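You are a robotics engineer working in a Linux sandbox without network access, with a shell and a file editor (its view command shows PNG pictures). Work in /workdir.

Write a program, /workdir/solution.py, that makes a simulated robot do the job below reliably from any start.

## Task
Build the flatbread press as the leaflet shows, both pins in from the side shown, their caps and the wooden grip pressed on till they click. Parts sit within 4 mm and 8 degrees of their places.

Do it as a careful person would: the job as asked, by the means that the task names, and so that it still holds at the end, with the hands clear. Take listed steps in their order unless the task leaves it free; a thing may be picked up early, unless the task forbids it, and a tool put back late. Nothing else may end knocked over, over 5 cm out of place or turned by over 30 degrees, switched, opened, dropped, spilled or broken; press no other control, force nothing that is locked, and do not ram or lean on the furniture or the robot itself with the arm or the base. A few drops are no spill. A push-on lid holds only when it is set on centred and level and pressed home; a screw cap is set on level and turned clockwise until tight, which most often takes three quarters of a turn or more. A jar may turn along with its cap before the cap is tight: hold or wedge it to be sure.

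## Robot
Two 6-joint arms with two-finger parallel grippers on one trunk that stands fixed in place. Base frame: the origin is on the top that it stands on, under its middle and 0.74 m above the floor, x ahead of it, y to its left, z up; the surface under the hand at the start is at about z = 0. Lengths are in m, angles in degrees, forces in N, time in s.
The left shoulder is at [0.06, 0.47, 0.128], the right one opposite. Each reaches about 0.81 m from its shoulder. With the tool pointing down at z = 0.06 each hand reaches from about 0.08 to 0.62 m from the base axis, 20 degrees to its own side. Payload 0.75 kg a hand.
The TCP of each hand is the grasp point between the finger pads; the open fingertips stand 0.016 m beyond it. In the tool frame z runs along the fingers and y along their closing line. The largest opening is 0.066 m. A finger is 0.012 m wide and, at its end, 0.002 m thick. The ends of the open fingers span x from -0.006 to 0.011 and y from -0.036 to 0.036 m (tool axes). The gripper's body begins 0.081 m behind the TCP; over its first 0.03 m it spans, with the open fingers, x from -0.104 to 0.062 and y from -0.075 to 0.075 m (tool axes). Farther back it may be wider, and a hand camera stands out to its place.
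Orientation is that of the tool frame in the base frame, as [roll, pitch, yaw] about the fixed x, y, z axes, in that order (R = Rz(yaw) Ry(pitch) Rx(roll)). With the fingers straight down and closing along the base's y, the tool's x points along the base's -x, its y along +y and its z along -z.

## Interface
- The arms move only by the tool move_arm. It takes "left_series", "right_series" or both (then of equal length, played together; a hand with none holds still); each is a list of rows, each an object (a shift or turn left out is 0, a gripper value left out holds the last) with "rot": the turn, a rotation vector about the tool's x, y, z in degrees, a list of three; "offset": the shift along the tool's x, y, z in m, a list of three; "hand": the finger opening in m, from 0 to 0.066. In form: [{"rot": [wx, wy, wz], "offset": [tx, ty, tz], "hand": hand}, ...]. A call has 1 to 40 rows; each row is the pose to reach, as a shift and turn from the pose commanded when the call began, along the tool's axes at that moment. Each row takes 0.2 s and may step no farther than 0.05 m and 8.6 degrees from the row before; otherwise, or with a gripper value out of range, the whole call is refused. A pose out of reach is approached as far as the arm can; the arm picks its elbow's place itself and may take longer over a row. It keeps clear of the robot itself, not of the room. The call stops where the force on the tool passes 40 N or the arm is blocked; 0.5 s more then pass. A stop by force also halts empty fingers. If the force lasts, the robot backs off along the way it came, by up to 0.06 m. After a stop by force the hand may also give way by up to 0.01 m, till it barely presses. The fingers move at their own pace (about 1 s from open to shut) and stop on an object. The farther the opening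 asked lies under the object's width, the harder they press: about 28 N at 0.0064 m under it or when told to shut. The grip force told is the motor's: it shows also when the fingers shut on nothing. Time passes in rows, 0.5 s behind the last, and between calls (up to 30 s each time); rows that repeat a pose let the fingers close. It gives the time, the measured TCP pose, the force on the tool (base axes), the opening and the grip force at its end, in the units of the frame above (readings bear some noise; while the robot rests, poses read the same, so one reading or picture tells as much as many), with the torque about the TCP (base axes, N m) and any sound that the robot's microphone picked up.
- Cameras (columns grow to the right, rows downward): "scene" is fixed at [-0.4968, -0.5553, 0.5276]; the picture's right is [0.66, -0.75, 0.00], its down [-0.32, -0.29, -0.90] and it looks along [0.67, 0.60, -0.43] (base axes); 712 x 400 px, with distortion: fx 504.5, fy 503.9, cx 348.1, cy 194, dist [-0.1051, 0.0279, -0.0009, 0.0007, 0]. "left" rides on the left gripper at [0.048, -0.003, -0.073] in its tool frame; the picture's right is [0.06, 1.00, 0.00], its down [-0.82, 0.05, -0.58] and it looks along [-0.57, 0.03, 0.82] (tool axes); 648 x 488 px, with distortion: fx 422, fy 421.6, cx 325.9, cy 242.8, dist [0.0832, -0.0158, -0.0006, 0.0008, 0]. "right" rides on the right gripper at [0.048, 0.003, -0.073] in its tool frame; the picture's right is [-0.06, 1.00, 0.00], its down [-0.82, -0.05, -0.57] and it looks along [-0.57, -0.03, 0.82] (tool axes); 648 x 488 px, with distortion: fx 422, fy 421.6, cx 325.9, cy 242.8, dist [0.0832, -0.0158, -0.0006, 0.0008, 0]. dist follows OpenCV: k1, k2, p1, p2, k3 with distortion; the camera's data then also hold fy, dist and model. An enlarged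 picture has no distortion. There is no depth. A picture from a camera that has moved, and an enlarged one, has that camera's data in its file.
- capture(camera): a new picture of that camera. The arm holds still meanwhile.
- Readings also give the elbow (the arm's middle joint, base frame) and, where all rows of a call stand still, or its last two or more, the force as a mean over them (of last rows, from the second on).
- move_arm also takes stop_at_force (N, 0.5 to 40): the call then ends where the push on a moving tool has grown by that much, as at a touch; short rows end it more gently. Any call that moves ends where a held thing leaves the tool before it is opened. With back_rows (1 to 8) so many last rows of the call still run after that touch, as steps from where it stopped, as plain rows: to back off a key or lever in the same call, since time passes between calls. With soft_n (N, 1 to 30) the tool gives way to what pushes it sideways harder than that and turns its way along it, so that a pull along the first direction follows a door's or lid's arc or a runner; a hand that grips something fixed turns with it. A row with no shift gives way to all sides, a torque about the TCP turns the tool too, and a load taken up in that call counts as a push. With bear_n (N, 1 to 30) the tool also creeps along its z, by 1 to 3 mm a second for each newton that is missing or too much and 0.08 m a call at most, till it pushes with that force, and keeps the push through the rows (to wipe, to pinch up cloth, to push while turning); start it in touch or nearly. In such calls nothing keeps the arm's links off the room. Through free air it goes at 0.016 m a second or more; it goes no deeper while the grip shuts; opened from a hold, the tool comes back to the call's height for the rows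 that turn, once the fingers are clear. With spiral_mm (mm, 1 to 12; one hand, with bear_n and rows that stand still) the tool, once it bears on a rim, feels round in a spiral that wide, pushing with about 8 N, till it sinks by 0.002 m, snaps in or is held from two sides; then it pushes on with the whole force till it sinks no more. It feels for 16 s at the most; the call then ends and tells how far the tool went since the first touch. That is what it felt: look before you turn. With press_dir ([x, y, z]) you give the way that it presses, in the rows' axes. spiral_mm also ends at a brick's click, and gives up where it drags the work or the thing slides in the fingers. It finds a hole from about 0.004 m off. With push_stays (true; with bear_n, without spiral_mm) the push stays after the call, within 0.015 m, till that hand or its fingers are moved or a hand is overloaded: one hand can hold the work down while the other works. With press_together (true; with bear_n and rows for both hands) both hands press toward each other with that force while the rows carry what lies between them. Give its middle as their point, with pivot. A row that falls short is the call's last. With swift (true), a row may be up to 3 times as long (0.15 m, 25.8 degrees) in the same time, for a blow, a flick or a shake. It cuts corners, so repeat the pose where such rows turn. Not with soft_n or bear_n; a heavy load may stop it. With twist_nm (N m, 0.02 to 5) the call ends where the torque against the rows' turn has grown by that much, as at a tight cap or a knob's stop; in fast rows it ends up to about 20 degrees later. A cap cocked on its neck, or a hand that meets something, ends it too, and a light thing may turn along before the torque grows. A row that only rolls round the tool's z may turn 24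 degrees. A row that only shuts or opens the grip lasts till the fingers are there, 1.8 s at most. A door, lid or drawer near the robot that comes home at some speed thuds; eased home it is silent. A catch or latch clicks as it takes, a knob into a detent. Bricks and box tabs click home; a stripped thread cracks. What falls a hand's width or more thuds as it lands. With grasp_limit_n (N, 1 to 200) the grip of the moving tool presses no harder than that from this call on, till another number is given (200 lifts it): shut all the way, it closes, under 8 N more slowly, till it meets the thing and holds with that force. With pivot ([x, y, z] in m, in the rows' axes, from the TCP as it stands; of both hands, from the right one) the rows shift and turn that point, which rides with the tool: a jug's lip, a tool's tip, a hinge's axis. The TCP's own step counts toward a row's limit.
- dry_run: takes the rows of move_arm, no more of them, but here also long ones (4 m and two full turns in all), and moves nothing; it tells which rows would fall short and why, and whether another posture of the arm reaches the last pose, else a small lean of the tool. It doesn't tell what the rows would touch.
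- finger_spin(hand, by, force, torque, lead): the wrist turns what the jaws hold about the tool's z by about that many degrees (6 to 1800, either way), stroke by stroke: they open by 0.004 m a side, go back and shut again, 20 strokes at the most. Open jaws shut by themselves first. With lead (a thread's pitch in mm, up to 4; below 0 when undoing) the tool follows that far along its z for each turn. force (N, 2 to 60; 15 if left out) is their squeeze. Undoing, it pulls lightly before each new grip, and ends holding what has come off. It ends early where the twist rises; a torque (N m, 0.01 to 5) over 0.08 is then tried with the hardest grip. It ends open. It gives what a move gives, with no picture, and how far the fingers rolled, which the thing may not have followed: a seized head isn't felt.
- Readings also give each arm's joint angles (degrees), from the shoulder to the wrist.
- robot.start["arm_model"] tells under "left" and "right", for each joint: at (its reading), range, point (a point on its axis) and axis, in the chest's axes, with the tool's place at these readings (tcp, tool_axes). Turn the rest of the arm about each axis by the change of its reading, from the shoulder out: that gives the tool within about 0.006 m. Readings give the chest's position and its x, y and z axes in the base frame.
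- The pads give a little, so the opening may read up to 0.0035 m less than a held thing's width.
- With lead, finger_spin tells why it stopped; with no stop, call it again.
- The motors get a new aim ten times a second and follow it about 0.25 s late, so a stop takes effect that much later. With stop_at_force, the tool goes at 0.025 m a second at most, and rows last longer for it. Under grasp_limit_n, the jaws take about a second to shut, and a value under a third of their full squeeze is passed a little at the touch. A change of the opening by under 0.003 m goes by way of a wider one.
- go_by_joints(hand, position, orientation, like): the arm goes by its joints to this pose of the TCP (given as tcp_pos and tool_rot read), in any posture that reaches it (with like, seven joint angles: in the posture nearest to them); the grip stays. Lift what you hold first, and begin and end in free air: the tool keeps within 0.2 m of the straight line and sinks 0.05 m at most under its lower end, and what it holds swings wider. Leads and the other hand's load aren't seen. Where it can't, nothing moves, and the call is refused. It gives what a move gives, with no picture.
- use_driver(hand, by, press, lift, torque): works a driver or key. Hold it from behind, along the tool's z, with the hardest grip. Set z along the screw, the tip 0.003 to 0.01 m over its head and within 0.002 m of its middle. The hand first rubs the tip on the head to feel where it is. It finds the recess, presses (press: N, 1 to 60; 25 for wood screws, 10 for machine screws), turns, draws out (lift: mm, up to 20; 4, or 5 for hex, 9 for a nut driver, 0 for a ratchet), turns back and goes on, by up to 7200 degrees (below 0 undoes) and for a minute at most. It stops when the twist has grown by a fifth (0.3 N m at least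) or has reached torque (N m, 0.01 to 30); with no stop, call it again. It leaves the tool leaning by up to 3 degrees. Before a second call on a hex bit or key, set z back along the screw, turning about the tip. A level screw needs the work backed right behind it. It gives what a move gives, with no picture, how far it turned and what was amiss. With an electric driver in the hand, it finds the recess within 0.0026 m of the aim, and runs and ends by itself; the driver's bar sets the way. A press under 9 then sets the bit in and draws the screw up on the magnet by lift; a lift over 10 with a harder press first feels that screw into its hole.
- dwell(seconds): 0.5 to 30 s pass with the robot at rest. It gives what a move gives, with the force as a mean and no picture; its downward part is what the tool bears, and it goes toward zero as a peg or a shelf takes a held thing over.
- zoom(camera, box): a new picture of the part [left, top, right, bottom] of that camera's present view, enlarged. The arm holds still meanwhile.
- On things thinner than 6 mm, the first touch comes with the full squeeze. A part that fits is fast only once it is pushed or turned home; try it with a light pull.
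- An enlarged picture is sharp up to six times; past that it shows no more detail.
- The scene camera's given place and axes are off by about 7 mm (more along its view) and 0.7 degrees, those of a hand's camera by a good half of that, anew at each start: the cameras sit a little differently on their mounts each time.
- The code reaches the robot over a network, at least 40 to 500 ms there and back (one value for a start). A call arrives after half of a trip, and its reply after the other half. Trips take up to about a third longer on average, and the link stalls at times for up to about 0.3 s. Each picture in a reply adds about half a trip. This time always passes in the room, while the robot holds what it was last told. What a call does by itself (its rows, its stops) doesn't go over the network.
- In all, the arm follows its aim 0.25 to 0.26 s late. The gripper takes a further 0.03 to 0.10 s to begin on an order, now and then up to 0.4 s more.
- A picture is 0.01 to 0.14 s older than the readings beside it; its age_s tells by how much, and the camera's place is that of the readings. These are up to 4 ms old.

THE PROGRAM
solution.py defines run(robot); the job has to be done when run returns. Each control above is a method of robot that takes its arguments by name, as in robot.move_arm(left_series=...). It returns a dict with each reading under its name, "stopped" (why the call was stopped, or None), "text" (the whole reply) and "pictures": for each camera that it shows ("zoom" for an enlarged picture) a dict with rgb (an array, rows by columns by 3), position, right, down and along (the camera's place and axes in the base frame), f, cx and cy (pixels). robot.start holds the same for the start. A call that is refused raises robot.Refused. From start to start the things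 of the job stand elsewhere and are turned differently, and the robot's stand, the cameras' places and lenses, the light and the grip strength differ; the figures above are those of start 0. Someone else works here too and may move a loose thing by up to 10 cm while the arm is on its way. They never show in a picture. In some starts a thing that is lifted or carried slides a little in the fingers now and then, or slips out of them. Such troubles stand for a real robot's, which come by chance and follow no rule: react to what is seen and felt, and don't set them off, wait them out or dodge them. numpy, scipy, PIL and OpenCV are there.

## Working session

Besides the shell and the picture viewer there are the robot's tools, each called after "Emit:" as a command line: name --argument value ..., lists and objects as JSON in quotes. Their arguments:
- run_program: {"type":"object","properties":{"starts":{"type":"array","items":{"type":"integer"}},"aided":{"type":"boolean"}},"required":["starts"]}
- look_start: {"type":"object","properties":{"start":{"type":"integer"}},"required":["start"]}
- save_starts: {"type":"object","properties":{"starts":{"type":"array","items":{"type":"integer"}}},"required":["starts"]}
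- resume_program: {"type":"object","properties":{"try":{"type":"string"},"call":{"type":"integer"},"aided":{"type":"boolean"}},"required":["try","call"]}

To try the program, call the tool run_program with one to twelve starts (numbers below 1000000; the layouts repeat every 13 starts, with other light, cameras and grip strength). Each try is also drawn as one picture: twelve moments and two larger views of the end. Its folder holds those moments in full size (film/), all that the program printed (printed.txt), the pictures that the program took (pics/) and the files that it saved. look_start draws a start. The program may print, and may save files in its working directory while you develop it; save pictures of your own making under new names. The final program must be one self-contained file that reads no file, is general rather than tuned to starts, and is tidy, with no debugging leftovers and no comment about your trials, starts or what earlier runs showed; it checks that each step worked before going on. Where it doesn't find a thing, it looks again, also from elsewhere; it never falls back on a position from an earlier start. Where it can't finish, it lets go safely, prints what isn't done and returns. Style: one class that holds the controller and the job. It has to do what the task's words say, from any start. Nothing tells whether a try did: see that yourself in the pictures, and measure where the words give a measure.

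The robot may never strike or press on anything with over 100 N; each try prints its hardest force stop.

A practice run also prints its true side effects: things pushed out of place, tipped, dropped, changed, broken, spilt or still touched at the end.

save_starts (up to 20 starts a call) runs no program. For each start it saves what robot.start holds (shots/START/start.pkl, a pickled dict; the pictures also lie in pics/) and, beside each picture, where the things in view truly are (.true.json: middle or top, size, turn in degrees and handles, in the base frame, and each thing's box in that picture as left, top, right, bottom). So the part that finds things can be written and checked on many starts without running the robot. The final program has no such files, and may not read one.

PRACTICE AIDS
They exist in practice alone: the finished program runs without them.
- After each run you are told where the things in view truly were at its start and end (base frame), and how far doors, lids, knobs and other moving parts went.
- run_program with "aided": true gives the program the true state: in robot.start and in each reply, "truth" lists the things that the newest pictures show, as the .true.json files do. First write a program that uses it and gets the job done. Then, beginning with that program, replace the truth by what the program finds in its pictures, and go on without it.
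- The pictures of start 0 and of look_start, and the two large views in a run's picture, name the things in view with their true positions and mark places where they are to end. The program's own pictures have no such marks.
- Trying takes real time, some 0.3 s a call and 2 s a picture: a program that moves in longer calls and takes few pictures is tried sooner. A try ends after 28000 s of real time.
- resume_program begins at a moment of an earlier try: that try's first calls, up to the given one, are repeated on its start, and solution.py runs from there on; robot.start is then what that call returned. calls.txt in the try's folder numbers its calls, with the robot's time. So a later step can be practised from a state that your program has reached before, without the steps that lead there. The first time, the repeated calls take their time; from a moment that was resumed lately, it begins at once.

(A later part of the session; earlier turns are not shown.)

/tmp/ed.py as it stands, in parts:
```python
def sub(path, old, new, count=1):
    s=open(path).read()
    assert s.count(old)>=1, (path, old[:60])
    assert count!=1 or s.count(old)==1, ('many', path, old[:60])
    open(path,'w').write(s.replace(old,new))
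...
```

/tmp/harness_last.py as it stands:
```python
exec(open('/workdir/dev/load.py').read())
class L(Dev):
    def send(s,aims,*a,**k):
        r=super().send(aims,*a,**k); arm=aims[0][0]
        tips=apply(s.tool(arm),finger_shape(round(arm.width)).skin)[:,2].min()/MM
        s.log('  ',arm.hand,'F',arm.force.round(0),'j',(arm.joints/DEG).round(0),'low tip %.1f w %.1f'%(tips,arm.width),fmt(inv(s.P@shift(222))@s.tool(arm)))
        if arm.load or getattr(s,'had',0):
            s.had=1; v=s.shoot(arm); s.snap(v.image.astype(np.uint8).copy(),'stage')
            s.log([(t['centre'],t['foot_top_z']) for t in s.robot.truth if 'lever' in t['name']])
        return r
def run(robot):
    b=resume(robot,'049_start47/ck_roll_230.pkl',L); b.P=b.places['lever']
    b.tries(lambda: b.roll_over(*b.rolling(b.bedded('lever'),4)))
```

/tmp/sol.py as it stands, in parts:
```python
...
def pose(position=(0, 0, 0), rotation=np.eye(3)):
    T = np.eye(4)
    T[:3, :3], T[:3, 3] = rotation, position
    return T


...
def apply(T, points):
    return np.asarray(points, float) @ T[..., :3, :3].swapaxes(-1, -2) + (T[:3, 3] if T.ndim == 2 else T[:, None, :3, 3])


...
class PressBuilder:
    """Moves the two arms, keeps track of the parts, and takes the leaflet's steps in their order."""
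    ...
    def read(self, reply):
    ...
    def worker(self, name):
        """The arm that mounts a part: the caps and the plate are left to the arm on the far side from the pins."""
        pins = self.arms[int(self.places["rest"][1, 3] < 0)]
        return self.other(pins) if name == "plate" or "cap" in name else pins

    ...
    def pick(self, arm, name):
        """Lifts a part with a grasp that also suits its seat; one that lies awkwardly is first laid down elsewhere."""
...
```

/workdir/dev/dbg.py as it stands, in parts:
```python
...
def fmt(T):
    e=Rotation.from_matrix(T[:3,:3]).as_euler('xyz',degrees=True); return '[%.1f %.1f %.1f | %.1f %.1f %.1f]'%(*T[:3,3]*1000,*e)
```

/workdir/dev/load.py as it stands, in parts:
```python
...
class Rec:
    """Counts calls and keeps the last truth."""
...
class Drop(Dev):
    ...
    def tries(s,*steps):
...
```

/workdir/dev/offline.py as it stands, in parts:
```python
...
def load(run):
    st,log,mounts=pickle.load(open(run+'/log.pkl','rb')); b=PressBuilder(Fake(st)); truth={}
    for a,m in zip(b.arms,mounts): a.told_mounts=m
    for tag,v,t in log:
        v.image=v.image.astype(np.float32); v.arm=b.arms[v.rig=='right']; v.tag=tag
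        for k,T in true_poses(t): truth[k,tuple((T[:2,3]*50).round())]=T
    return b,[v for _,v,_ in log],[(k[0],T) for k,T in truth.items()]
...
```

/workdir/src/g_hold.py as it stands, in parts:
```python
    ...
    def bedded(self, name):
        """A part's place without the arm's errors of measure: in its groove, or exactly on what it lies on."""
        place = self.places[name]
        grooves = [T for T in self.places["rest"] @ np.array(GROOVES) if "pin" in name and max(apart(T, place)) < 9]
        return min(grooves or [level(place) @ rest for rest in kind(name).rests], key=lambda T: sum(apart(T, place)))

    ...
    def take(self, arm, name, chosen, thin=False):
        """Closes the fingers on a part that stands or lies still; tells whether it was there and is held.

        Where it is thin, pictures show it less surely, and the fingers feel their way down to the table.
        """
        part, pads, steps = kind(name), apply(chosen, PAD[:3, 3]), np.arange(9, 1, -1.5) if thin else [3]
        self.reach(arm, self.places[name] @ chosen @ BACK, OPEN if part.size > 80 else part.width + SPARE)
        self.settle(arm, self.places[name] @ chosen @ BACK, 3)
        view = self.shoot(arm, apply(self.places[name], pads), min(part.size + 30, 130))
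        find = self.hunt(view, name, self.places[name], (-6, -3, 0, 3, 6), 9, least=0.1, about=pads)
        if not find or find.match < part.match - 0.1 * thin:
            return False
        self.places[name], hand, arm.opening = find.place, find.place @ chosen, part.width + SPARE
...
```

```bash
cd /workdir && cat src/c_arm.py src/d_vision.py; cat dev/load.py; cat /tmp/ed.py
```

```text
# ---------------------------------------------------------------- arm kinematics

PLAY = np.array([0.3, 0.65, 0.46, 0.18, 0.15, 0.25]) * DEG    # how far friction lets each joint trail its aim
CREEP = np.array([0.035, 0.03, 0.08, 0.2, 0.15, 0.01])        # share of that lag that it makes up in a second
STIFFNESS = np.array([1.0, 2.5, 2.6, 1.6, 0.5, 0.5]) / DEG    # of the joints, in N m for each radian


def read_pose(reply, hand):
    return pose(reply[hand + "_tcp_pos"], Rotation.from_euler("xyz", reply[hand + "_tool_rot"], degrees=True).as_matrix())


def make_chain(start, hand):
    """The arm's six working joints as lines in the base frame, at the start's readings."""
    model = start["arm_model"][hand]
    chest = pose(start["chest position"], np.array(start["chest axes"]).T)
    used = [k for k, (low, high) in enumerate(model["range"]) if high > low]
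    points = apply(chest, np.array(model["point"])[used])
    axes = unit(np.array(model["axis"])[used] @ chest[:3, :3].T)
    twists = np.zeros((6, 4, 4))
    twists[:, :3, :3], twists[:, :3, 3] = np.cross(np.eye(3), axes[:, None]), np.cross(points, axes)
    shoulder, elbow, wrist = points[[1, 2, 4]] / MM
    bones = [(k, shape(rod(a, b, 38), spacing=25)) for k, a, b in ((1, (shoulder + elbow) / 2, elbow), (2, elbow, wrist))]
    return Bag(used=used, at=np.array(model["at"])[used] * DEG, limits=np.array(model["range"])[used].T * DEG,
               points=points, axes=axes, twists=twists, bones=bones, tool=read_pose(start, hand))


def forward(chain, joints):
    """The tool's pose and the motion of each link, for one set of joint angles or many."""
    angle = (joints - chain.at)[..., None, None]
    steps = EYE + np.sin(angle) * chain.twists + (1 - np.cos(angle)) * (chain.twists @ chain.twists)
    links = np.array(list(accumulate(np.moveaxis(steps, -3, 0), np.matmul)))
    return links[5] @ chain.tool, links


def jacobian(chain, joints):
    """The tool's twist, in its own axes, for a turn of each joint."""
    tool, links = forward(chain, joints)
    local = np.moveaxis(inv(tool) @ links, 0, -3)
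    axes, points = ((local[..., :3, :3] @ v[..., None])[..., 0] for v in (chain.axes, chain.points))
    return np.concatenate([np.cross(points + local[..., :3, 3], axes), axes], -1).swapaxes(-1, -2)


def solve_joints(chain, goals, joints):
    """Joint angles near the given ones that put the tool at each goal, and whether they do."""
    joints = joints + np.zeros(goals.shape[:-2] + (6,))
    for _ in range(16):
        error = to_twist(inv(forward(chain, joints)[0]) @ goals)
        found = np.abs(error).max(-1) < 2e-5
        if found.all():
            break
        J = jacobian(chain, joints)
        step = np.linalg.solve(J.swapaxes(-1, -2) @ J + 1e-6 * np.eye(6), J.swapaxes(-1, -2) @ error[..., None])[..., 0]
        joints = joints + step / np.maximum(1, np.abs(step).max(-1, keepdims=True) / 0.3)
    return joints, found


def first_guess(chain, goals):
    """An elbow-up posture turned toward each goal."""
    joints = np.array([0, 0, 80, 0, 100, 0]) * DEG + np.zeros(goals.shape[:-2] + (6,))
    wrist = (goals @ inv(chain.tool) @ np.r_[chain.points[4], 1])[..., :3] - chain.points[0]
    joints[..., 0] = np.arctan2(wrist[..., 1], wrist[..., 0]) * chain.axes[0, 2]
    rest = inv(forward(chain, joints)[0]) @ goals
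    roll = np.arctan2(rest[..., 1, 0] - rest[..., 0, 1], rest[..., 0, 0] + rest[..., 1, 1])
    joints[..., 5] = roll * (chain.axes[5] @ chain.tool[:3, 2])
    return joints


def freedom(chain, joints):
    """Degrees left to the nearest joint limit, or to a stretched wrist or elbow; the elbow's last degrees give little reach."""
    low, high = chain.limits + np.array([[0, 0, 0, 75, 0, 0], [0, 0, 0, -75, 0, 0]]) * DEG
    low[[2, 4]] = 14 * DEG, 12 * DEG
    return np.minimum((joints - low) * (1, 1, 0.3, 1, 1, 1), high - joints).min(-1) / DEG


def between(corners, step=1.5):
    """Joint angles along straight stretches between the corners, a few degrees apart."""
    return np.vstack([corners[:1]] + [np.linspace(a, b, int(np.abs(b - a).max() / (step * DEG)) + 2)[1:]
                                      for a, b in zip(corners, corners[1:])])


def wide_way(start, goal):
    """The corners of a way on which the arm swings and turns its wrist only while it is unfolded."""
    return [np.r_[joints[0], np.array([-20, 115, 0, 85]) * DEG, joints[5]] for joints in (start, goal)] + [goal]


def rows_for(arm, path):
    """The rows of a move that take an arm's aim through a row of postures."""
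    twists = to_twist(inv(forward(arm.chain, arm.aim)[0]) @ forward(arm.chain, path)[0])
    for before, twist in zip(twists, twists[1:]):
        if norm(twist[3:] - before[3:]) > np.pi:    # past half a turn, keep turning the same way round
            twist[3:] *= 1 - 2 * np.pi / norm(twist[3:])
    return {arm.hand + "_series": [{"offset": v[:3].tolist(), "rot": (v[3:] / DEG).tolist(), "hand": float(arm.opening * MM)}
                                   for v in twists]}


def held_back(arm):
    """Whether the hand has come down on something."""
    return arm.force[2] > 18 or (np.abs(arm.aim - arm.joints) > 3 * PLAY)[1:3].any()


def yielded(lead, play, seconds):
    """How far joints turn whose aims lead them by so much."""
    return lead - np.clip(lead, -play, play) * (1 - CREEP) ** seconds


# ---------------------------------------------------------------- pictures

TABLE_GRID = np.mgrid[-40:70, -50:50, 0:1].reshape(3, 110, 100).transpose(1, 2, 0) * 0.01


def camera_pose(picture):
    u, _, vt = np.linalg.svd(np.c_[picture["right"], picture["down"], picture["along"]])
    return pose(picture["position"], u @ vt)


def make_view(picture, rig, mount, **more):
    """A picture with its lens, and its camera's place on the rig (a hand or the room) that carries it."""
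    image = cv2.GaussianBlur(picture["rgb"].astype(np.float32), (0, 0), 0.8)
    return Bag(rig=rig, mount=mount, image=image, size=image.shape[1::-1],
               focal=np.array([picture["f"], picture.get("fy", picture["f"])]),
               centre=np.array([picture["cx"], picture["cy"]]), dist=np.array(picture.get("dist", np.zeros(5)), float), **more)


def tones(rgb):
    """Lightness, redness and blueness on a scale on which shadows count for little."""
    return np.log(rgb + 20) @ np.array([[25, 130, 0], [25, -130, -130], [25, 0, 130]], np.float32)


def project(view, points):
    """Pixels of points given in the camera's frame."""
    flat = np.clip(points[..., :2] / np.maximum(points[..., 2:], 1e-3), -1.3, 1.3)
    x, y = flat[..., 0], flat[..., 1]
    k1, k2, p1, p2, k3 = view.dist
    r2 = x * x + y * y
    gain = 1 + r2 * (k1 + r2 * (k2 + r2 * k3))
    bent = np.stack([x * gain + 2 * p1 * x * y + p2 * (r2 + 2 * x * x),
                     y * gain + 2 * p2 * x * y + p1 * (r2 + 2 * y * y)], -1)
    return bent * view.focal + view.centre


def onto_level(view, camera, pixels, height):
    """Where the rays through the pixels meet a level plane, and how far that is from the camera."""
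    flat = cv2.undistortPoints(((np.reshape(pixels, (-1, 2)) - view.centre) / view.focal)[:, None], np.eye(3), view.dist)[:, 0]
    rays = np.c_[flat, np.ones(len(flat))] @ camera[:3, :3].T
    depth = (camera[2, 3] - height) / np.maximum(-rays[:, 2], 0.05)
    return camera[:3, 3] + rays * depth[:, None], depth


def inside(view, pixels, margin=3):
    return ((pixels > margin) & (pixels < np.array(view.size) - 1 - margin)).all(-1)


def sample(image, pixels):
    pixels = np.asarray(pixels, np.float32)
    return cv2.remap(image, pixels[..., 0], pixels[..., 1], cv2.INTER_LINEAR, borderMode=cv2.BORDER_REPLICATE)


def outline(form, view, placed, others=(), most=260):
    """The shape's edge points that the camera sees; poses are in the camera's frame."""
    eye = inv(placed)[:3, 3]
    ray = unit(eye - form.core)
    face1, face2 = (form.n1 * ray).sum(1), (form.n2 * ray).sum(1)
    border = face1 * face2 <= 0
    index = np.flatnonzero((border | (form.sharp & (np.minimum(face1, face2) > 0.12))) & (form.trust > 0))
    shown = inside(view, project(view, apply(placed, form.core[index])))
    share = form.trust[index] @ shown / max(form.trust[index].sum(), 1)
    index = index[shown]
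    index = index[(np.arange(len(index)) * 0.618034) % 1 < 1.5 * most / max(len(index), 1)]
    middle = unit(form.n1[index] + form.n2[index])
    side = unit(np.cross(form.tangent[index], ray[index]))
    side *= np.where((side * middle).sum(1) < 0, -1, 1)[:, None]
    points = form.core[index] + form.rounding[index, None] * np.where(border[index, None], side, middle)
    seen = ~hidden(form, eye, points + 0.2 * MM * middle, 0.1 * MM, form.owner[index])
    facing = form.trust[index] @ seen
    for other, where, margin in others:
        seen &= ~hidden(other, inv(where)[:3, 3], apply(inv(where) @ placed, points), margin)
    index, points, side = index[seen], points[seen], side[seen]
    pixels = project(view, apply(placed, points))
    normal = unit(project(view, apply(placed, points + 1e-4 * form.tangent[index])) - pixels)[:, ::-1] * (1, -1)
    return Bag(points=points, pixels=pixels, normal=normal, trust=form.trust[index] * np.where(border[index], 1.0, 0.4),
               share=share * form.trust[index].sum() / max(facing, 1))


def outlines(view, poses):
    """The name, outline and pixels per mm of each body in a view; a body with a margin only hides others."""
    camera = inv(poses[view.rig] @ view.mount)
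    for body in view.bodies:
        name, form, margin = body
        if margin is None:
            others = [(b[1], camera @ poses[b[0]], b[2] or 0.3 * MM) for b in view.bodies if b is not body]
            edge = outline(form, view, camera @ poses[name], others)
            if len(edge.points) > 5:
                yield name, edge, view.focal[0] * MM / np.median(apply(camera @ poses[name], edge.points)[:, 2])


def find_edges(view, edge, reach):
    """The three best steps of colour across each edge point: their offsets in pixels and their strengths."""
    offsets = np.arange(-reach - 3, reach + 4)
    along = edge.normal[:, ::-1] * (1, -1)
    across = edge.pixels[:, None] + offsets[:, None] * edge.normal[:, None]
    profile = sum(sample(view.image, across + k * along[:, None]) for k in (-3, -1.5, 0, 1.5, 3)) / 5
    shade = tones(profile)
    step = norm(shade[:, 2:] - shade[:, :-2], axis=2) * inside(view, across[:, 1:-1], 0)
    here = step[:, 2:-2]
    strength = np.where((here >= step[:, 1:-3]) & (here > step[:, 3:-1]), here, 0)
    best = np.argsort(-strength, axis=1)[:, :3]
    strength = np.take_along_axis(strength, best, 1)
    worth = np.clip((strength - 2.5) / 9, 0, 1) * (strength / np.maximum(strength[:, :1], 1e-6)) ** 0.75
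    window = best[..., None] + np.arange(5)
    rise = ((profile[:, 2:] - profile[:, :-2]) ** 2).sum(2)[np.arange(len(across))[:, None, None], window] ** 1.5 + 1e-6
    return (rise * offsets[1 + window]).sum(2) / rise.sum(2), worth


def fit_poses(poses, views, ties, reaches):
    """Moves the named poses till the edges of each view's bodies lie on those in its picture.

    A view's bodies are (pose name, shape, margin).
    ties: (name, parent name or None, expected pose in the parent, spread).
    reaches: how far to look for an edge in each round, in mm.
    Gives the poses, and for each rig and body its counts of matched and of all edge points.
    """
    poses, column = dict(poses), {name: 6 * k for k, name in enumerate(poses)}
    for reach_mm in reaches:
        groups = []
        for view in views:
            for name, edge, scale in outlines(view, poses):
                reach = int(np.clip(reach_mm * scale, 3, 70))
                groups.append((view, name, edge, scale, reach, *find_edges(view, edge, reach)))
        for narrow in (0.6, 0.4, 0.25, 0.17):
            H, g = np.zeros((6 * len(poses),) * 2), np.zeros(6 * len(poses))
            counts = {pair: np.zeros(2) for pair in product(poses, poses)}
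            for view, name, edge, scale, reach, offsets, worth in groups:
                placed = inv(poses[view.rig] @ view.mount) @ poses[name]
                points = apply(placed, edge.points)
                miss = offsets - ((project(view, points) - edge.pixels) * edge.normal).sum(1)[:, None]
                noise = np.hypot(0.4, 0.12 * scale)
                weight = worth / (1 + (miss / max(narrow * reach, 1.5 * noise)) ** 2) ** 2
                pick = np.arange(len(miss)), weight.argmax(1)
                counts[view.rig, name] += edge.trust @ ((worth[pick] > 0.15) & (np.abs(miss[pick]) < 3 * noise)), edge.trust.sum()
                weight = weight[pick] * edge.trust * min(1, 60 / len(miss)) / noise ** 2
                pull = np.c_[edge.normal, -(edge.normal * points[:, :2]).sum(1) / points[:, 2]] * view.focal[0] / points[:, 2:]
                J = np.zeros((len(miss), len(g)))
                for key, frame, sign in ((name, placed, 1), (view.rig, inv(view.mount), -1)):
                    local = pull @ frame[:3, :3]
                    J[:, column[key]:column[key] + 6] += sign * np.c_[local, np.cross(apply(inv(frame), points), local)]
                H += J.T @ (J * weight[:, None])
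                g += J.T @ (weight * miss[pick])
            for name, parent, expected, sigma in ties:
                relative = inv(poses[parent]) @ poses[name] if parent else poses[name]
                J = np.zeros((6, len(g)))
                J[:, column[name]:column[name] + 6] = np.eye(6)
                if parent:
                    J[:, column[parent]:column[parent] + 6] = -adjoint(inv(relative))
                error = inv(expected) @ relative
                J[:3] = error[:3, :3] @ J[:3]
                H += J.T @ (J / sigma[:, None] ** 2)
                g -= J.T @ (to_twist(error) / sigma ** 2)
            step = np.linalg.solve(H, g)
            poses = {name: T @ from_twist(step[column[name]:column[name] + 6]) for name, T in poses.items()}
    return Bag(poses=poses, counts=counts)


def match(fit, view, *names):
    """The share of the bodies' edge points that lie on edges of a view's picture."""
    hits, total = sum(fit.counts[view.rig, name] for name in names)
    return hits / max(total, 8)


def edge_maps(view, shrink):
    """For eight directions, how clearly an edge runs near each pixel of the shrunk picture."""
    small = tones(cv2.resize(view.image, None, fx=1 / shrink, fy=1 / shrink, interpolation=cv2.INTER_AREA))
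    gx, gy = (cv2.Sobel(small, cv2.CV_32F, *order, scale=0.25) for order in ((1, 0), (0, 1)))
    maps = []
    for angle in np.arange(8) * np.pi / 8:
        across = norm(gx * np.cos(angle) + gy * np.sin(angle), axis=2)
        along = norm(gy * np.cos(angle) - gx * np.sin(angle), axis=2)
        clear = np.sqrt(np.clip((across - 1.5 * along - 3) / 50, 0, 1)).astype(np.float32)
        maps.append(cv2.GaussianBlur(cv2.dilate(clear, np.ones((3, 3))), (0, 0), 1.0))
    return np.array(maps)


def direction_bins(normal):
< truncated lines 285-294 >
... shrink).astype(int), edge.trust):
            total += trust * padded[k, v:v + 2 * r + 1, u:u + 2 * r + 1]
    v, u = np.unravel_index(total.argmax(), total.shape)
    return np.array([u - r, v - r]) * shrink, total.max() / max(sum(edge.trust.sum() for edge in edges), 8)


def best_shift(view, poses, names, radius):
    """The shift across the line of sight, up to a radius in mm, that lays some bodies best on a picture's edges."""
    seen = [(edge, scale) for name, edge, scale in outlines(view, poses) if name in names]
    if not seen:
        return np.zeros(3)
    scale = max(seen, key=lambda entry: entry[0].trust.sum())[1]
    shrink = max(1, 0.6 * scale)
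    slide = best_slide(edge_maps(view, shrink), shrink, [edge for edge, _ in seen], radius * scale)[0]
    return (poses[view.rig] @ view.mount)[:3, :2] @ slide / scale * MM


def free_pixels(view):
    """The picture's pixels that the hand's own fingers leave free."""
    rows, columns = np.mgrid[2:view.size[1]:4, 2:view.size[0]:4]
    rays = np.c_[(np.c_[columns.ravel(), rows.ravel()] - view.centre) / view.focal, np.ones(rows.size)]
    covered = hidden(finger_shape(round(view.width)), view.mount[:3, 3], apply(view.mount, rays), 2 * MM)
    return cv2.resize(covered.reshape(rows.shape).astype(np.uint8), view.size) == 0


def against_table(view):
    """The picture's tones less those of the table, which is the yellowest wide surface in it."""
    shade = tones(view.image)
    free = shade[free_pixels(view)][::7]
    return shade - np.median(free[np.abs(free[:, 2] - np.percentile(free[:, 2], 25)) < 3], 0)


def patches(view, camera, part):
    """Where on the table the patches lie that have a part's colour and about its size, largest first."""
    shade = against_table(view)
    mask = ((shade > part.colour[0]) & (shade < part.colour[1])).all(2) & free_pixels(view)
    _, _, stats, centres = cv2.connectedComponentsWithStats(cv2.morphologyEx(mask.astype(np.uint8), cv2.MORPH_OPEN, np.ones((4, 4))))
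    if len(stats) == 1:
        return []
    spots, depth = onto_level(view, camera, centres[1:], part.rests[0][2, 3] + part.middle[2] * MM)
    area = stats[1:, cv2.CC_STAT_AREA] * (depth / view.focal[0] / MM) ** 2
    return [spots[k] for k in np.argsort(-area) if part.area[0] < area[k] < part.area[1] and depth[k] < 0.55][:5]


def end_on(form, placed):
    """How squarely one end of a cap or grip faces the camera, from 0 to 1; its pose is in the camera's frame."""
    eye = inv(placed)[:3, 3]
    return (abs(eye[0]) - form.skin[:, 0].max()) / norm(eye)


def hollow(view, face, radius):
    """How much darker the middle of a face is than a ring of a radius in mm round it; the face's pose, x outward, is in the camera's frame."""
    angles = np.arange(16) * np.pi / 8
    rings = [[(0, r * np.cos(a), r * np.sin(a)) for a in angles] for r in (2 * MM, radius * MM)]
    inner, outer = np.median(tones(sample(view.image, project(view, apply(face, rings))))[..., 0], 1)
    return outer - inner


def bore_ahead(view, form, placed):
    """Whether a cap's or grip's dark bore is at the end where its pose has it."""
    end = np.sign(inv(placed)[0, 3]) * form.skin[:, 0].max()
    return (hollow(view, placed @ shift(end / MM), 7.5) > 4) == (end > 0)


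def leaflet_place(bare):
    """The leaflet's pose: where its footprint best fills a bay in the map of bare table."""
    cells, best = np.mgrid[-25:26, -25:26, 0:1].reshape(3, 51, 51).transpose(1, 2, 0) * 10, (-np.inf, None)
    for yaw in range(0, 360, 2):
        back, aside, _ = apply(turn("z", -yaw), cells).transpose(2, 0, 1)
        outside = np.maximum(np.abs(back - 70) - 70, np.abs(aside) - 210)
        border = (outside > 3) & (outside < 25) & (back < 120)
        kernel = np.where(outside < -3, -4, border * np.where(np.abs(aside) > 210, 2, 1))
        score = cv2.filter2D(bare, -1, kernel.astype(np.float32), borderType=cv2.BORDER_CONSTANT)
        if score.max() > best[0]:
            best = score.max(), on_table(*TABLE_GRID.reshape(-1, 3)[score.argmax(), :2], yaw)
    return best[1]


def bare_table(view, camera):
    """Which cells of the table's grid a view shows to be bare."""
    shade = against_table(view)
    plain = (np.abs(shade[..., 1:]) < (12, 7)).all(2) & (shade[..., 0] > -45) & free_pixels(view)
    points = apply(inv(camera), TABLE_GRID)
    pixels = project(view, points)
    shown = inside(view, pixels) & (points[..., 2] > 0.05) & (norm(points, axis=2) < 0.6)
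    return sample(cv2.erode(plain.astype(np.float32), np.ones((5, 5))), pixels) * shown
import glob
exec(compile(''.join(open(f).read() for f in sorted(glob.glob('/workdir/src/*.py'))),'all','exec'))
exec(open('/workdir/dev/dbg.py').read())
cv2.setNumThreads(1)
class Rec:
    """Counts calls and keeps the last truth."""
    def __init__(s,robot,n=0):
        s.r=robot; s.start=robot.start; s.n=n; s.Refused=robot.Refused; s.truth=robot.start.get('truth'); s.last=robot.start; s.t=0; s.all_truth={}
    def __getattr__(s,name):
        def call(**kw):
            r=getattr(s.r,name)(**kw); s.n+=1
            if r.get('pictures'):
                s.truth=r.get('truth')
                for t in s.truth or []:
                    two=t['name'] in('hinge pin','pin cap')
                    s.all_truth[t['name'],tuple(np.round(np.array(t['centre'])*50)) if two else 0]=t
            if 't' in r: s.t=r['t']; s.last=r
            if r.get('stopped'): print('   #%d stopped: %s'%(s.n,r['stopped']))
            for l in r['text'].split('\n'):
                if any(w in l.lower() for w in('sound','heard','click','thud','out of reach')): print('   #%d %s %s'%(s.n,name,l[:150]))
            return r
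        return call
class Dev(PressBuilder):
    """Saves overlays and checkpoints."""
    quiet=False
    def snap(s,im,tag):
        os.makedirs('ov',exist_ok=True); cv2.putText(im,'#%d %s'%(s.robot.n,tag),(5,18),0,0.55,(255,255,0),2); cv2.imwrite('ov/%04d_%s.jpg'%(s.robot.n,tag.split()[0]),im[...,::-1],[1,92])
    def dump(s,tag,*args):
        import gzip
        os.makedirs('ov',exist_ok=True); pickle.dump(args,gzip.open('ov/%04d_%s.pkl.gz'%(s.robot.n,tag),'wb',1))
    def shoot(s,arm,*a):
        v=super().shoot(arm,*a); told=s.__dict__.setdefault('told',[])
        for t in (s.robot.truth or []) if not s.floor else []:
            k={'press base':'base','press plate':'plate','press lever':'lever','hinge pin':'pin','pin cap':'cap','wooden grip':'grip'}.get(t['name'])
            if not k: continue
            mid={'base':(0,0,33),'plate':(15.4,0,13),'lever':(112.4,0,0),'pin':(27,0,0)}.get(k,(0,0,0)); c=np.array(t['centre'])
            mine=[T for n,T in s.places.items() if n.split()[-1]==k]+[s.tool(a)@a.hold for a in s.arms if a.load and a.load.split()[-1]==k]
            d=min([norm(apply(T,np.array(mid)*MM)-c) for T in mine]+[1])
            if d>0.012 and not any(k==k2 and norm(c-c2)<0.005 for k2,c2 in told): told.append((k,c)); s.log('TRUTH',k,'off %.0f'%(d/MM),{x:y for x,y in t.items() if x not in('name','box')})
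        return v
    def hunt(s,view,name,*a,**k):
        f=super().hunt(view,name,*a,**k); s.last_find=f.match if f else 0
        if f and s.table is not None and s.floor==0: s.snap(draw(view,{view.rig:EYE,name:f.seen}),'%s %.2f %.2f'%(name.replace(' ','_'),f.match,f.share))
        return f
    def fit_scene(s,poses,views,ties,needed):
        try: fit=super().fit_scene(poses,views,ties,needed)
        except RuntimeError:
            s.dump('scene',poses,views,ties,needed)
            s.snap(np.hstack([cv2.resize(draw(v,poses),(648,488)) for v in views]),'lost'); raise
        s.last_match=' | '.join(' '.join('%.2f(%d)'%(match(fit,v,*g),sum(fit.counts[v.rig,n][1] for n in g)) for g in needed) for v in views)
        s.snap(np.hstack([cv2.resize(draw(v,fit.poses),(648,488)) for v in views]),'watch '+s.last_match)
        return fit
    def log(s,*a): print('#%d'%s.robot.n,*a,flush=True)
    def look(s,arm,helper,span=85):
        e,short=super().look(arm,helper,span); a=Rotation.from_matrix((inv(s.seat(arm.load))@s.tool(arm)@arm.hold)[:3,:3]).as_euler('xyz',degrees=True)
        s.log('   look',e.round(1),a.round(1),s.last_match); return e,short
    def drag(s,strokes):
        s.log('drag',fmt(s.places['base']),[(k[0],k[1]*n,k[2]*n) for k,n in ((k,len(list(g))) for k,g in groupby(strokes))]); r=super().drag(strokes); s.log(' ->',r,fmt(s.places['base'])); return r
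    def take(s,arm,name,*a):
        r=super().take(arm,name,*a); s.log('take',arm.hand,name,r,'%.1f'%arm.width,'m=%.2f'%s.last_find,fmt(arm.hold) if r else ''); return r
    def back_out(s,arm): s.log('BACK OUT',arm.load); super().back_out(arm)
    def press(s,arm,*a):
        s.log('press',s.miss(arm.load,s.tool(arm)@arm.hold)[0].round(1)); super().press(arm,*a)
    def mount(s,name):
        s.log('== mount',name,'t=%.0f cpu=%.0f'%(s.robot.t,time.process_time())); s.save(name.replace(' ','_')+'_%d'%s.robot.n); super().mount(name); s.state()
    def judge(s,counts):
        s.log('judge',*['%s %.2f(%d) %s'%(n,counts[n][0]/max(1,counts[n][1]),counts[n][1],s.miss(n,s.places[n])[0].round(1)) for n in s.mounted[-2:]],'swing %.1f'%s.swing() if 'lever' in s.mounted else ''); super().judge(counts)
    def put_down(s,arm,*a): n=arm.load; s.log('PUT DOWN',n); super().put_down(arm,*a); s.log(' at',fmt(s.places[n]))
    def leeway(s,arm,hand):
        n=s.robot.n; r=super().leeway(arm,hand)
        if s.robot.n>n: print(' lw',r,end='')
        return r
    def push_in(s,pin): s.log('PUSH IN',pin); super().push_in(pin)
    def best_grasp(s,arm,name,*a):
        r=super().best_grasp(arm,name,*a); s.log('grasp',name,fmt(s.places[name]),r.margin and fmt(r.grasp),'margin %.0f'%r.margin); return r
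    def let_go(s):
        import traceback; s.log('LET GO',[a.load for a in s.arms]); super().let_go()
    def review(s,arm): s.log('review',arm.hand); super().review(arm)
    def roll_over(s,arm,*a): s.log('ROLL OVER',arm.hand,fmt(s.places['lever']),fmt(a[0])); s.save('roll_%d'%s.robot.n); super().roll_over(arm,*a)
    def search(s,name):
        known=name in s.places
        if not known: s.log('SEARCH',name,s.strayed.get(name))
        super().search(name)
        if not known: s.log(' found',name,fmt(s.places[name]))
    def find_parts(s):
        first=s.floor; super().find_parts()
        if first: s.log(*['%s %s'%(n,fmt(T)) for n,T in s.places.items()]); s.save('survey')
    def gauge_joints(s,sights):
        r=super().gauge_joints(sights); s.log('gauge',len(sights),r.round(1)); return r
    def survey(s):
        s.log('survey t=%.0f cpu=%.0f'%(s.robot.t,time.process_time())); super().survey()
    def sites(s,low):
        r=super().sites(low); s.log('sites',len(r[0]),r[1],'cpu=%.0f'%time.process_time()); return r
    def set_base(s): super().set_base(); s.save('site' if not s.mishaps else 'site_%d'%s.robot.n)
    def inspect(s,arm,name):
        T=s.places[name]; r=super().inspect(arm,name); d=apart(T,s.places[name])
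        if d[0]>4 or r: s.log('inspect',name,'moved %.0f mm %.0f deg'%d,r)
        return r
    def attend(s,*a):
        r=super().attend(*a)
        if r is None: s.log('NO HELPER')
        return r
    def build(s):
        import resource
        super().build(); s.log('end t=%.0f cpu=%.0f rss=%d'%(s.robot.t,time.process_time(),resource.getrusage(0).ru_maxrss/1024))
    def state(s):
        s.log('state','base',fmt(s.places['base']),*['%s %s'%(n,fmt(inv(s.places['base']@SEATS[n]@shift(*handling(n).nose))@s.places[n]@shift(*handling(n).nose))) for n in s.mounted[-2:]])
    def true(s,name):
        c=[(apart(Q,s.places[name])[0],k,Q) for k,(n,Q) in enumerate(true_poses(s.robot.truth)) if n==name.split()[-1]]
        return min(c)[2] if c else EYE*np.nan
    def truth_of(s,arm,target,nose):
        ts=true_poses(s.robot.truth); B=[T for k,T in ts if k=='base']; want=s.tool(arm)@arm.hold
        P=sorted([T for k,T in ts if k==arm.load.split()[-1]],key=lambda T:apart(T,want)[0])
        return 'true '+fmt(inv(B[0]@target@nose)@P[0]@nose) if B and P else ''
    def report(s,tag):
        out=[]
        for n,T in s.places.items():
            c=[(apart(Q,T),Q) for k,Q in s.truths() if k==n.split()[-1]]
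            if c: d,Q=min(c,key=lambda x:x[0][0]); out.append('%s %.0f/%.0f'%(n,*d))
        print('#%d t=%.0f %s:'%(s.robot.n,s.robot.t,tag),', '.join(out))
    def truths(s): return true_poses(s.robot.all_truth.values())
    def save(s,tag):
        d={k:v for k,v in s.__dict__.items() if k not in('robot','views')}
        pickle.dump((s.robot.n,{k:v for k,v in s.robot.start.items()},d),open('ck_%s.pkl'%tag,'wb'))
def resume(robot,path,cls=Dev):
    n,start,d=pickle.load(open('/workdir/runs/'+path,'rb')); r=Rec(robot,n); r.start=start
    b=cls.__new__(cls); b.__dict__.update(d); b.robot=r; b.views=[]
    for a in b.arms: a.__dict__.setdefault('bias',EYE); a.__dict__.setdefault('drag',None)
    [b.__dict__.setdefault(k,v) for k,v in dict(strayed={},mishaps=0,askew=False).items()]
    return b
def show(b,arm,target,tag='',match=None):
    nose=shift(*handling(arm.load).nose); e=inv(target@nose)@b.held(arm)@nose
    print('  #%d %s'%(b.robot.n,tag),fmt(e),'F',(inv(b.places['base']@target)[:3,:3]@arm.force).round(1),('hold '+fmt(arm.hold)+' base '+fmt(b.places['base'])+' '+' '.join('%.2f'%v for v in match.values() if v)) if match else '')
    return e
class Drop(Dev):
    """Lets parts go on their way, to practise the recovery."""
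    def __init__(s,robot,plan):
        super().__init__(robot); s.plan=dict(plan); s.carrying=False; s.said=[]
    def insert(s,*a):
        s.carrying=True
        try: super().insert(*a)
        finally: s.carrying=False
    def line_up(s,*a): s.carrying=False; return super().line_up(*a)
    def follow(s,arm,path,pace=30,rest=0):
        if s.carrying and arm.load in s.plan and len(path)>10:
            k=max(1,int(s.plan.pop(arm.load)*len(path))); super().follow(arm,path[:k],pace,0)
            s.log('DROP',arm.load,fmt(s.tool(arm)@arm.hold)); s.set_fingers(arm,arm.width+10); s.set_fingers(arm,0); return False
        return super().follow(arm,path,pace,rest)
    def let_go(s):
        s.save('letgo_%d'%s.robot.n); super().let_go()
    def tries(s,*steps):
        try:
            for step in steps: step()
        except (RuntimeError,np.linalg.LinAlgError,s.robot.Refused) as t:
            s.log('Trouble:',t); s.mishaps+=1; s.said.append(str(t))
            if s.said[-2:]==[str(t)]*2: s.log('GIVE UP'); return True
            return False
        return True
def sub(path, old, new, count=1):
    s=open(path).read()
    assert s.count(old)>=1, (path, old[:60])
    assert count!=1 or s.count(old)==1, ('many', path, old[:60])
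    open(path,'w').write(s.replace(old,new))
def cut(path, first, last, new):
    s=open(path).read()
    a=s.index(first); b=s.index(last,a) if last else len(s)
    open(path,'w').write(s[:a]+new+s[b:])
G,P,A,V,M,L,H,S,I=['/workdir/src/'+n+'.py' for n in 'a_geom b_parts c_arm d_vision e_move f_look g_hold h_site i_steps'.split()]
```

```bash
cd /workdir && python3 - <<'E'
exec(open('/tmp/ed.py').read())
sub(H,'''        Where it is thin, pictures show it less surely, and the fingers feel their way down to the table.
''','''        Where it is thin, pictures show its distance badly: the table gives its height, and the fingers feel their way down.
''')
sub(H,'''            return False
        self.places[name], hand, arm.opening''','''            return False
        if thin:
            ray = apply(find.place, pads) - find.eye
            find.place = pose(ray * max(0, apply(self.bedded(name), pads)[2] - find.eye[2] - ray[2]) / ray[2]) @ find.place
        self.places[name], hand, arm.opening''')
E
ls runs/04[5-9]*/ck_roll* runs/05*/ck_roll* 2>/dev/null; cat runs/049_start50/printed.txt | grep -v "   look" | grep -v '^\.$' | cut -c1-200 | head -70; ls runs/049_start50; cat /tmp/harness_last.py | head -3; ls /tmp/*.py
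```

```text
runs/046_start67/ck_roll_424.pkl
runs/046_start67/ck_roll_440.pkl
runs/047_start67/ck_roll_441.pkl
runs/048_start41/ck_roll_125.pkl
runs/048_start41/ck_roll_144.pkl
runs/048_start43/ck_roll_145.pkl
runs/048_start43/ck_roll_175.pkl
runs/048_start46/ck_roll_118.pkl
runs/048_start46/ck_roll_139.pkl
runs/048_start47/ck_roll_177.pkl
runs/048_start47/ck_roll_189.pkl
runs/048_start47/ck_roll_246.pkl
runs/048_start50/ck_roll_109.pkl
runs/048_start50/ck_roll_127.pkl
runs/048_start50/ck_roll_145.pkl
runs/048_start50/ck_roll_192.pkl
runs/048_start50/ck_roll_212.pkl
runs/048_start50/ck_roll_228.pkl
runs/048_start50/ck_roll_249.pkl
runs/048_start50/ck_roll_268.pkl
runs/048_start50/ck_roll_285.pkl
runs/048_start50/ck_roll_303.pkl
runs/048_start51/ck_roll_103.pkl
runs/048_start51/ck_roll_78.pkl
runs/049_start44/ck_roll_182.pkl
runs/049_start44/ck_roll_205.pkl
runs/049_start47/ck_roll_172.pkl
runs/049_start47/ck_roll_230.pkl
runs/049_start50/ck_roll_115.pkl
runs/049_start50/ck_roll_172.pkl
runs/050_start47/ck_roll_231.pkl
#78 START [162.5 224.0 7.3 | 0.5 0.5 -172.4]
#84 grasp lever [162.4 225.5 7.0 | 0.5 0.5 -171.9] [100.5 0.0 13.5 | 180.0 0.0 -0.0] margin 22
#93 take left lever True 15.3 m=1.00 [-100.3 -0.5 13.9 | -179.6 0.0 0.3]
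#94 PUT DOWN lever
#109  at [240.3 240.5 8.3 | 0.5 0.2 179.3]
#114 inspect lever moved 5 mm 1 deg False
#115 ROLL OVER left [236.0 239.3 7.0 | -0.0 0.6 179.5] [219.9 -4.1 13.4 | -163.0 0.0 0.0]
   #129 stopped: stopped in row 3 (left hand): the force on the tool passed its limit at 52 N (the readings are from after the stop); the commanded pose is now the measured one
#131 take left lever True 8.9 m=0.70 [-220.2 -0.1 22.4 | 162.9 0.7 0.0]
#138 inspect lever moved 16 mm 1 deg True
#140 grasp lever [234.3 221.1 6.6 | -0.1 0.4 177.4] [102.3 0.0 14.0 | 180.0 10.0 -0.0] margin 22
#153 take left lever True 15.5 m=0.95 [-98.1 0.2 32.4 | 179.8 10.1 -0.1]
#154 PUT DOWN lever
#166  at [239.9 239.7 7.9 | -0.6 -0.2 179.5]
#171 inspect lever moved 10 mm 1 deg True
#172 ROLL OVER left [249.6 238.9 6.6 | -0.1 0.5 -179.7] [219.9 -4.1 13.4 | -163.0 0.0 0.0]
#186 take left lever True 9.0 m=0.68 [-219.6 0.2 21.7 | 163.1 0.7 -0.0]
#193 inspect lever moved 13 mm 1 deg False
#195 grasp lever [249.6 221.6 7.0 | 0.0 0.5 179.1] [100.5 0.0 13.5 | 180.0 0.0 -0.0] margin 15
#206 take left lever True 15.6 m=1.00 [-100.7 0.1 12.4 | -179.7 -0.4 -0.0]
#207 END lever was tipped True
calls.txt
ck_roll_115.pkl
ck_roll_172.pkl
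ck_site.pkl
ck_survey.pkl
film
film.png
ov
pics
printed.txt
solution.py
exec(open('/workdir/dev/load.py').read())
class L(Dev):
    def send(s,aims,*a,**k):
/tmp/a.py
/tmp/e1.py
/tmp/e2.py
/tmp/e3.py
/tmp/e4.py
/tmp/e5.py
/tmp/ed.py
/tmp/feas.py
/tmp/harness.py
/tmp/harness_last.py
/tmp/lay.py
/tmp/maps.py
/tmp/pl.py
/tmp/pl2.py
/tmp/pl3.py
/tmp/pl4.py
/tmp/pl5.py
/tmp/sol.py
/tmp/t.py
/tmp/t1.py
/tmp/t2.py
/tmp/t3.py
/tmp/t4.py
/tmp/t5.py
/tmp/t6.py
/tmp/t_map.py
/tmp/t_rest.py
/tmp/t_rest2.py
/tmp/t_rest3.py
/tmp/t_site.py
```

```bash
cd /workdir && cat runs/049_start50/solution.py; cat runs/048_start50/solution.py | head -40; cat dev/make.py; for s in 41 44 47; do echo == $s; cat runs/049_start$s/printed.txt | grep -v "   look" | grep -v '^\.$' | cut -c1-200 | head -40; done
```

```text
exec(open('/workdir/dev/load.py').read())
class Tip(Dev):
    """Takes the lever as tipped once, so that it gets rolled on its side and must be rolled back."""
    lie=True
    def log(s,*a):
        if hasattr(s,'go'): super().log(*a)
    def leeway(s,*a): return PressBuilder.leeway(s,*a)
    def inspect(s,arm,name):
        r=super().inspect(arm,name)
        if name=='lever':
            if r: s.lie=False
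            return r or s.lie
        return r
def run(robot):
    b=Tip(Rec(robot))
    if b.tries(b.calibrate,b.survey,b.find_parts,b.set_base):
        b.go=1; arm=b.worker('lever'); b.log('START',fmt(b.places['lever']))
        b.tries(lambda: b.pick(arm,'lever')) or b.tries(b.let_go,lambda: b.pick(arm,'lever'))
        b.log('END',arm.load,'was tipped',not b.lie)
exec(open('/workdir/dev/load.py').read())
class Tip(Dev):
    """Takes the lever as tipped once, so that it gets rolled on its side and must be rolled back."""
    lie=True
    def inspect(s,arm,name):
        r=super().inspect(arm,name)
        if name=='lever':
            s.log('hole up',r)
            if r: s.lie=False
            return r or s.lie
        return r
def run(robot):
    b=Tip(Rec(robot))
    if b.tries(b.calibrate,b.survey,b.find_parts,b.set_base):
        arm=b.worker('lever'); b.log('START',fmt(b.places['lever']))
        b.tries(lambda: b.pick(arm,'lever')) or b.tries(b.let_go,lambda: b.pick(arm,'lever'))
        b.log('END',arm.load); b.tries(b.let_go)
"""Assembles solution.py from src/ and reports names that are defined but never used."""
import glob,ast,collections,sys
text=''.join(open(f).read() for f in sorted(glob.glob('/workdir/src/*.py')))+'\n\ndef run(robot):\n    PressBuilder(robot).build()\n'
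open(sys.argv[1] if len(sys.argv)>1 else '/workdir/solution.py','w').write(text)
tree=ast.parse(text); used=collections.Counter(); defined=set()
for n in ast.walk(tree):
    if isinstance(n,ast.Name) and isinstance(n.ctx,ast.Load): used[n.id]+=1
    if isinstance(n,ast.Attribute) and isinstance(n.ctx,ast.Load): used[n.attr]+=1
    if isinstance(n,ast.FunctionDef): defined.add(n.name)
    if isinstance(n,ast.Name) and isinstance(n.ctx,ast.Store): defined.add(n.id)
    if isinstance(n,ast.Attribute) and isinstance(n.ctx,ast.Store): defined.add(n.attr)
    if isinstance(n,ast.alias): defined.add(n.asname or n.name)
    if isinstance(n,ast.arg): defined.add(n.arg)
    if isinstance(n,ast.Call) and getattr(n.func,'id','')=='Bag': defined|={k.arg for k in n.keywords if k.arg}
print('unused:',sorted(d for d in defined if not used[d]))
import builtins
print('undefined:',sorted({n.id for n in ast.walk(tree) if isinstance(n,ast.Name)}-defined-set(dir(builtins))-{'PressBuilder'}))
for f in ast.walk(tree):
    if isinstance(f,ast.FunctionDef):
        st={n.id for n in ast.walk(f) if isinstance(n,ast.Name) and isinstance(n.ctx,ast.Store)}|{a.arg for a in f.args.args}
        ld={n.id for n in ast.walk(f) if isinstance(n,ast.Name) and isinstance(n.ctx,ast.Load)}
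        if st-ld-{'_','self'}: print('  unused in',f.name,st-ld-{'_','self'})
print(len(text.split('\n')),'lines; longest',max(map(len,text.split('\n'))))
== 41
#94 START [246.7 154.5 7.6 | 0.0 -0.0 -173.5]
#97 grasp lever [245.9 156.0 7.1 | -0.0 0.1 -173.2] [100.5 0.0 13.5 | 180.0 0.0 -0.0] margin 22
#109 take left lever True 15.7 m=1.00 [-100.6 -0.3 13.1 | -179.6 -0.3 0.2]
#110 PUT DOWN lever
   #111 stopped: stopped in row 3 (left hand): the held thing left the tool; the commanded pose is now the measured one
Trouble: the lever slipped out of the fingers.
#111 LET GO [None, None]
Traceback (most recent call last):
  File "solution.py", line 18, in run
    b.tries(lambda: b.pick(arm,'lever')) or b.tries(b.let_go,lambda: b.pick(arm,'lever'))
                                            ~~~~~~~^^^^^^^^^^^^^^^^^^^^^^^^^^^^^^^^^^^^^^
  File "all", line 1952, in tries
  File "solution.py", line 18, in <lambda>
    b.tries(lambda: b.pick(arm,'lever')) or b.tries(b.let_go,lambda: b.pick(arm,'lever'))
                                                                     ~~~~~~^^^^^^^^^^^^^
  File "all", line 1657, in pick
  File "solution.py", line 9, in inspect
    r=super().inspect(arm,name)
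  File "<string>", line 96, in inspect
KeyError: 'lever'
== 44
#150 START [-3.8 -168.2 8.0 | -0.0 0.0 -8.9]
#154 grasp lever [-4.4 -167.9 8.3 | 0.0 -0.1 -8.5] [100.5 0.0 13.5 | 180.0 0.0 -0.0] margin 22
#164 take right lever True 15.5 m=1.00 [-100.5 0.2 13.0 | -179.9 0.1 -0.1]
#165 PUT DOWN lever
#178  at [60.4 -179.2 8.7 | -0.8 0.2 0.2]
#181 inspect lever moved 6 mm 1 deg False
#182 ROLL OVER right [66.1 -180.4 8.1 | 0.0 -0.0 0.2] [219.9 -4.1 13.4 | -163.0 0.0 0.0]
#197 take right lever True 9.3 m=0.62 [-219.8 1.6 17.2 | 162.7 -0.1 -0.4]
#204 inspect lever moved 16 mm 3 deg True
#205 ROLL OVER right [65.0 -158.7 8.0 | -0.0 -0.1 -3.8] [219.9 -4.1 13.4 | -163.0 0.0 0.0]
#222 take right lever True 9.3 m=0.60 [-220.4 1.5 18.7 | 163.4 0.4 -0.4]
#229 inspect lever moved 14 mm 3 deg False
#230 grasp lever [66.6 -136.7 8.0 | -0.0 -0.0 -7.7] [100.5 0.0 13.5 | 180.0 0.0 -0.0] margin 19
#244 take right lever True 15.7 m=1.00 [-100.6 0.0 13.9 | -179.3 0.2 -0.0]
#245 END lever was tipped True
== 47
   #74 stopped: stopped in row 18 (left hand): the arm was blocked; the commanded pose is now the measured one
#133 START [237.8 225.0 8.4 | 0.4 0.0 175.6]
#137 grasp lever [238.4 224.0 8.6 | 0.4 -0.0 175.5] [100.5 0.0 13.5 | 180.0 0.0 -0.0] margin 22
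#153 take left lever True 15.4 m=1.00 [-101.1 -0.0 12.8 | 179.3 0.2 0.0]
#154 PUT DOWN lever
#166  at [240.3 239.1 9.2 | -0.0 -0.0 179.9]
#171 inspect lever moved 5 mm 0 deg False
#172 ROLL OVER left [236.1 240.4 8.2 | 0.0 -0.0 179.7] [219.9 -4.1 13.4 | -163.0 0.0 0.0]
#190 take left lever True 9.0 m=0.62 [-220.3 -0.8 12.2 | 161.7 -0.8 0.2]
#197 inspect lever moved 8 mm 2 deg True
#199 grasp lever [234.2 230.0 8.3 | 0.0 -0.1 178.4] [100.5 0.0 13.5 | 180.0 0.0 -0.0] margin 22
#211 take left lever True 15.6 m=0.93 [-100.9 -0.8 12.6 | -179.1 -0.4 0.4]
#212 PUT DOWN lever
#224  at [240.7 239.6 8.7 | -0.8 -0.5 180.0]
#229 inspect lever moved 10 mm 1 deg True
#230 ROLL OVER left [250.2 241.3 8.3 | 0.1 -0.1 180.0] [219.9 -4.1 13.4 | -163.0 0.0 0.0]
#247 take left lever True 8.9 m=0.61 [-220.3 -2.6 16.9 | 163.1 0.5 0.7]
#254 SEARCH lever [0.139 0.238 0.   ]
#268  found lever [249.1 243.7 8.1 | -0.0 -0.0 -179.3]
#270 SEARCH lever [0.139 0.242 0.   ]
Trouble: the lever is not found.
#316 LET GO [None, None]
Traceback (most recent call last):
  File "solution.py", line 18, in run
    b.tries(lambda: b.pick(arm,'lever')) or b.tries(b.let_go,lambda: b.pick(arm,'lever'))
                                            ~~~~~~~^^^^^^^^^^^^^^^^^^^^^^^^^^^^^^^^^^^^^^
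  File "all", line 1952, in tries
  File "solution.py", line 18, in <lambda>
    b.tries(lambda: b.pick(arm,'lever')) or b.tries(b.let_go,lambda: b.pick(arm,'lever'))
                                                                     ~~~~~~^^^^^^^^^^^^^
  File "all", line 1657, in pick
  File "solution.py", line 9, in inspect
    r=super().inspect(arm,name)
  File "<string>", line 96, in inspect
KeyError: 'lever'
```

```bash
cd /workdir && cat > solution.py <<'E'
exec(open('/workdir/dev/load.py').read())
class Tip(Dev):
    """Takes the lever as tipped once, so that it gets rolled on its side and must be rolled back."""
    lie=True
    def log(s,*a):
        if hasattr(s,'go'): super().log(*a)
    def leeway(s,*a): return PressBuilder.leeway(s,*a)
    def inspect(s,arm,name):
        r=super().inspect(arm,name)
        if name=='lever':
            if r: s.lie=False
            return r or s.lie
        return r
def run(robot):
    b=Tip(Rec(robot))
    if b.tries(b.calibrate,b.survey,b.find_parts,b.set_base):
        b.go=1; arm=b.worker('lever'); b.log('START',fmt(b.places['lever']))
        b.tries(lambda: b.pick(arm,'lever')) or b.tries(b.let_go,b.find_parts,lambda: b.pick(arm,'lever'))
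        b.log('END',arm.load,'was tipped',not b.lie)
E
```

```text
(no output)
```

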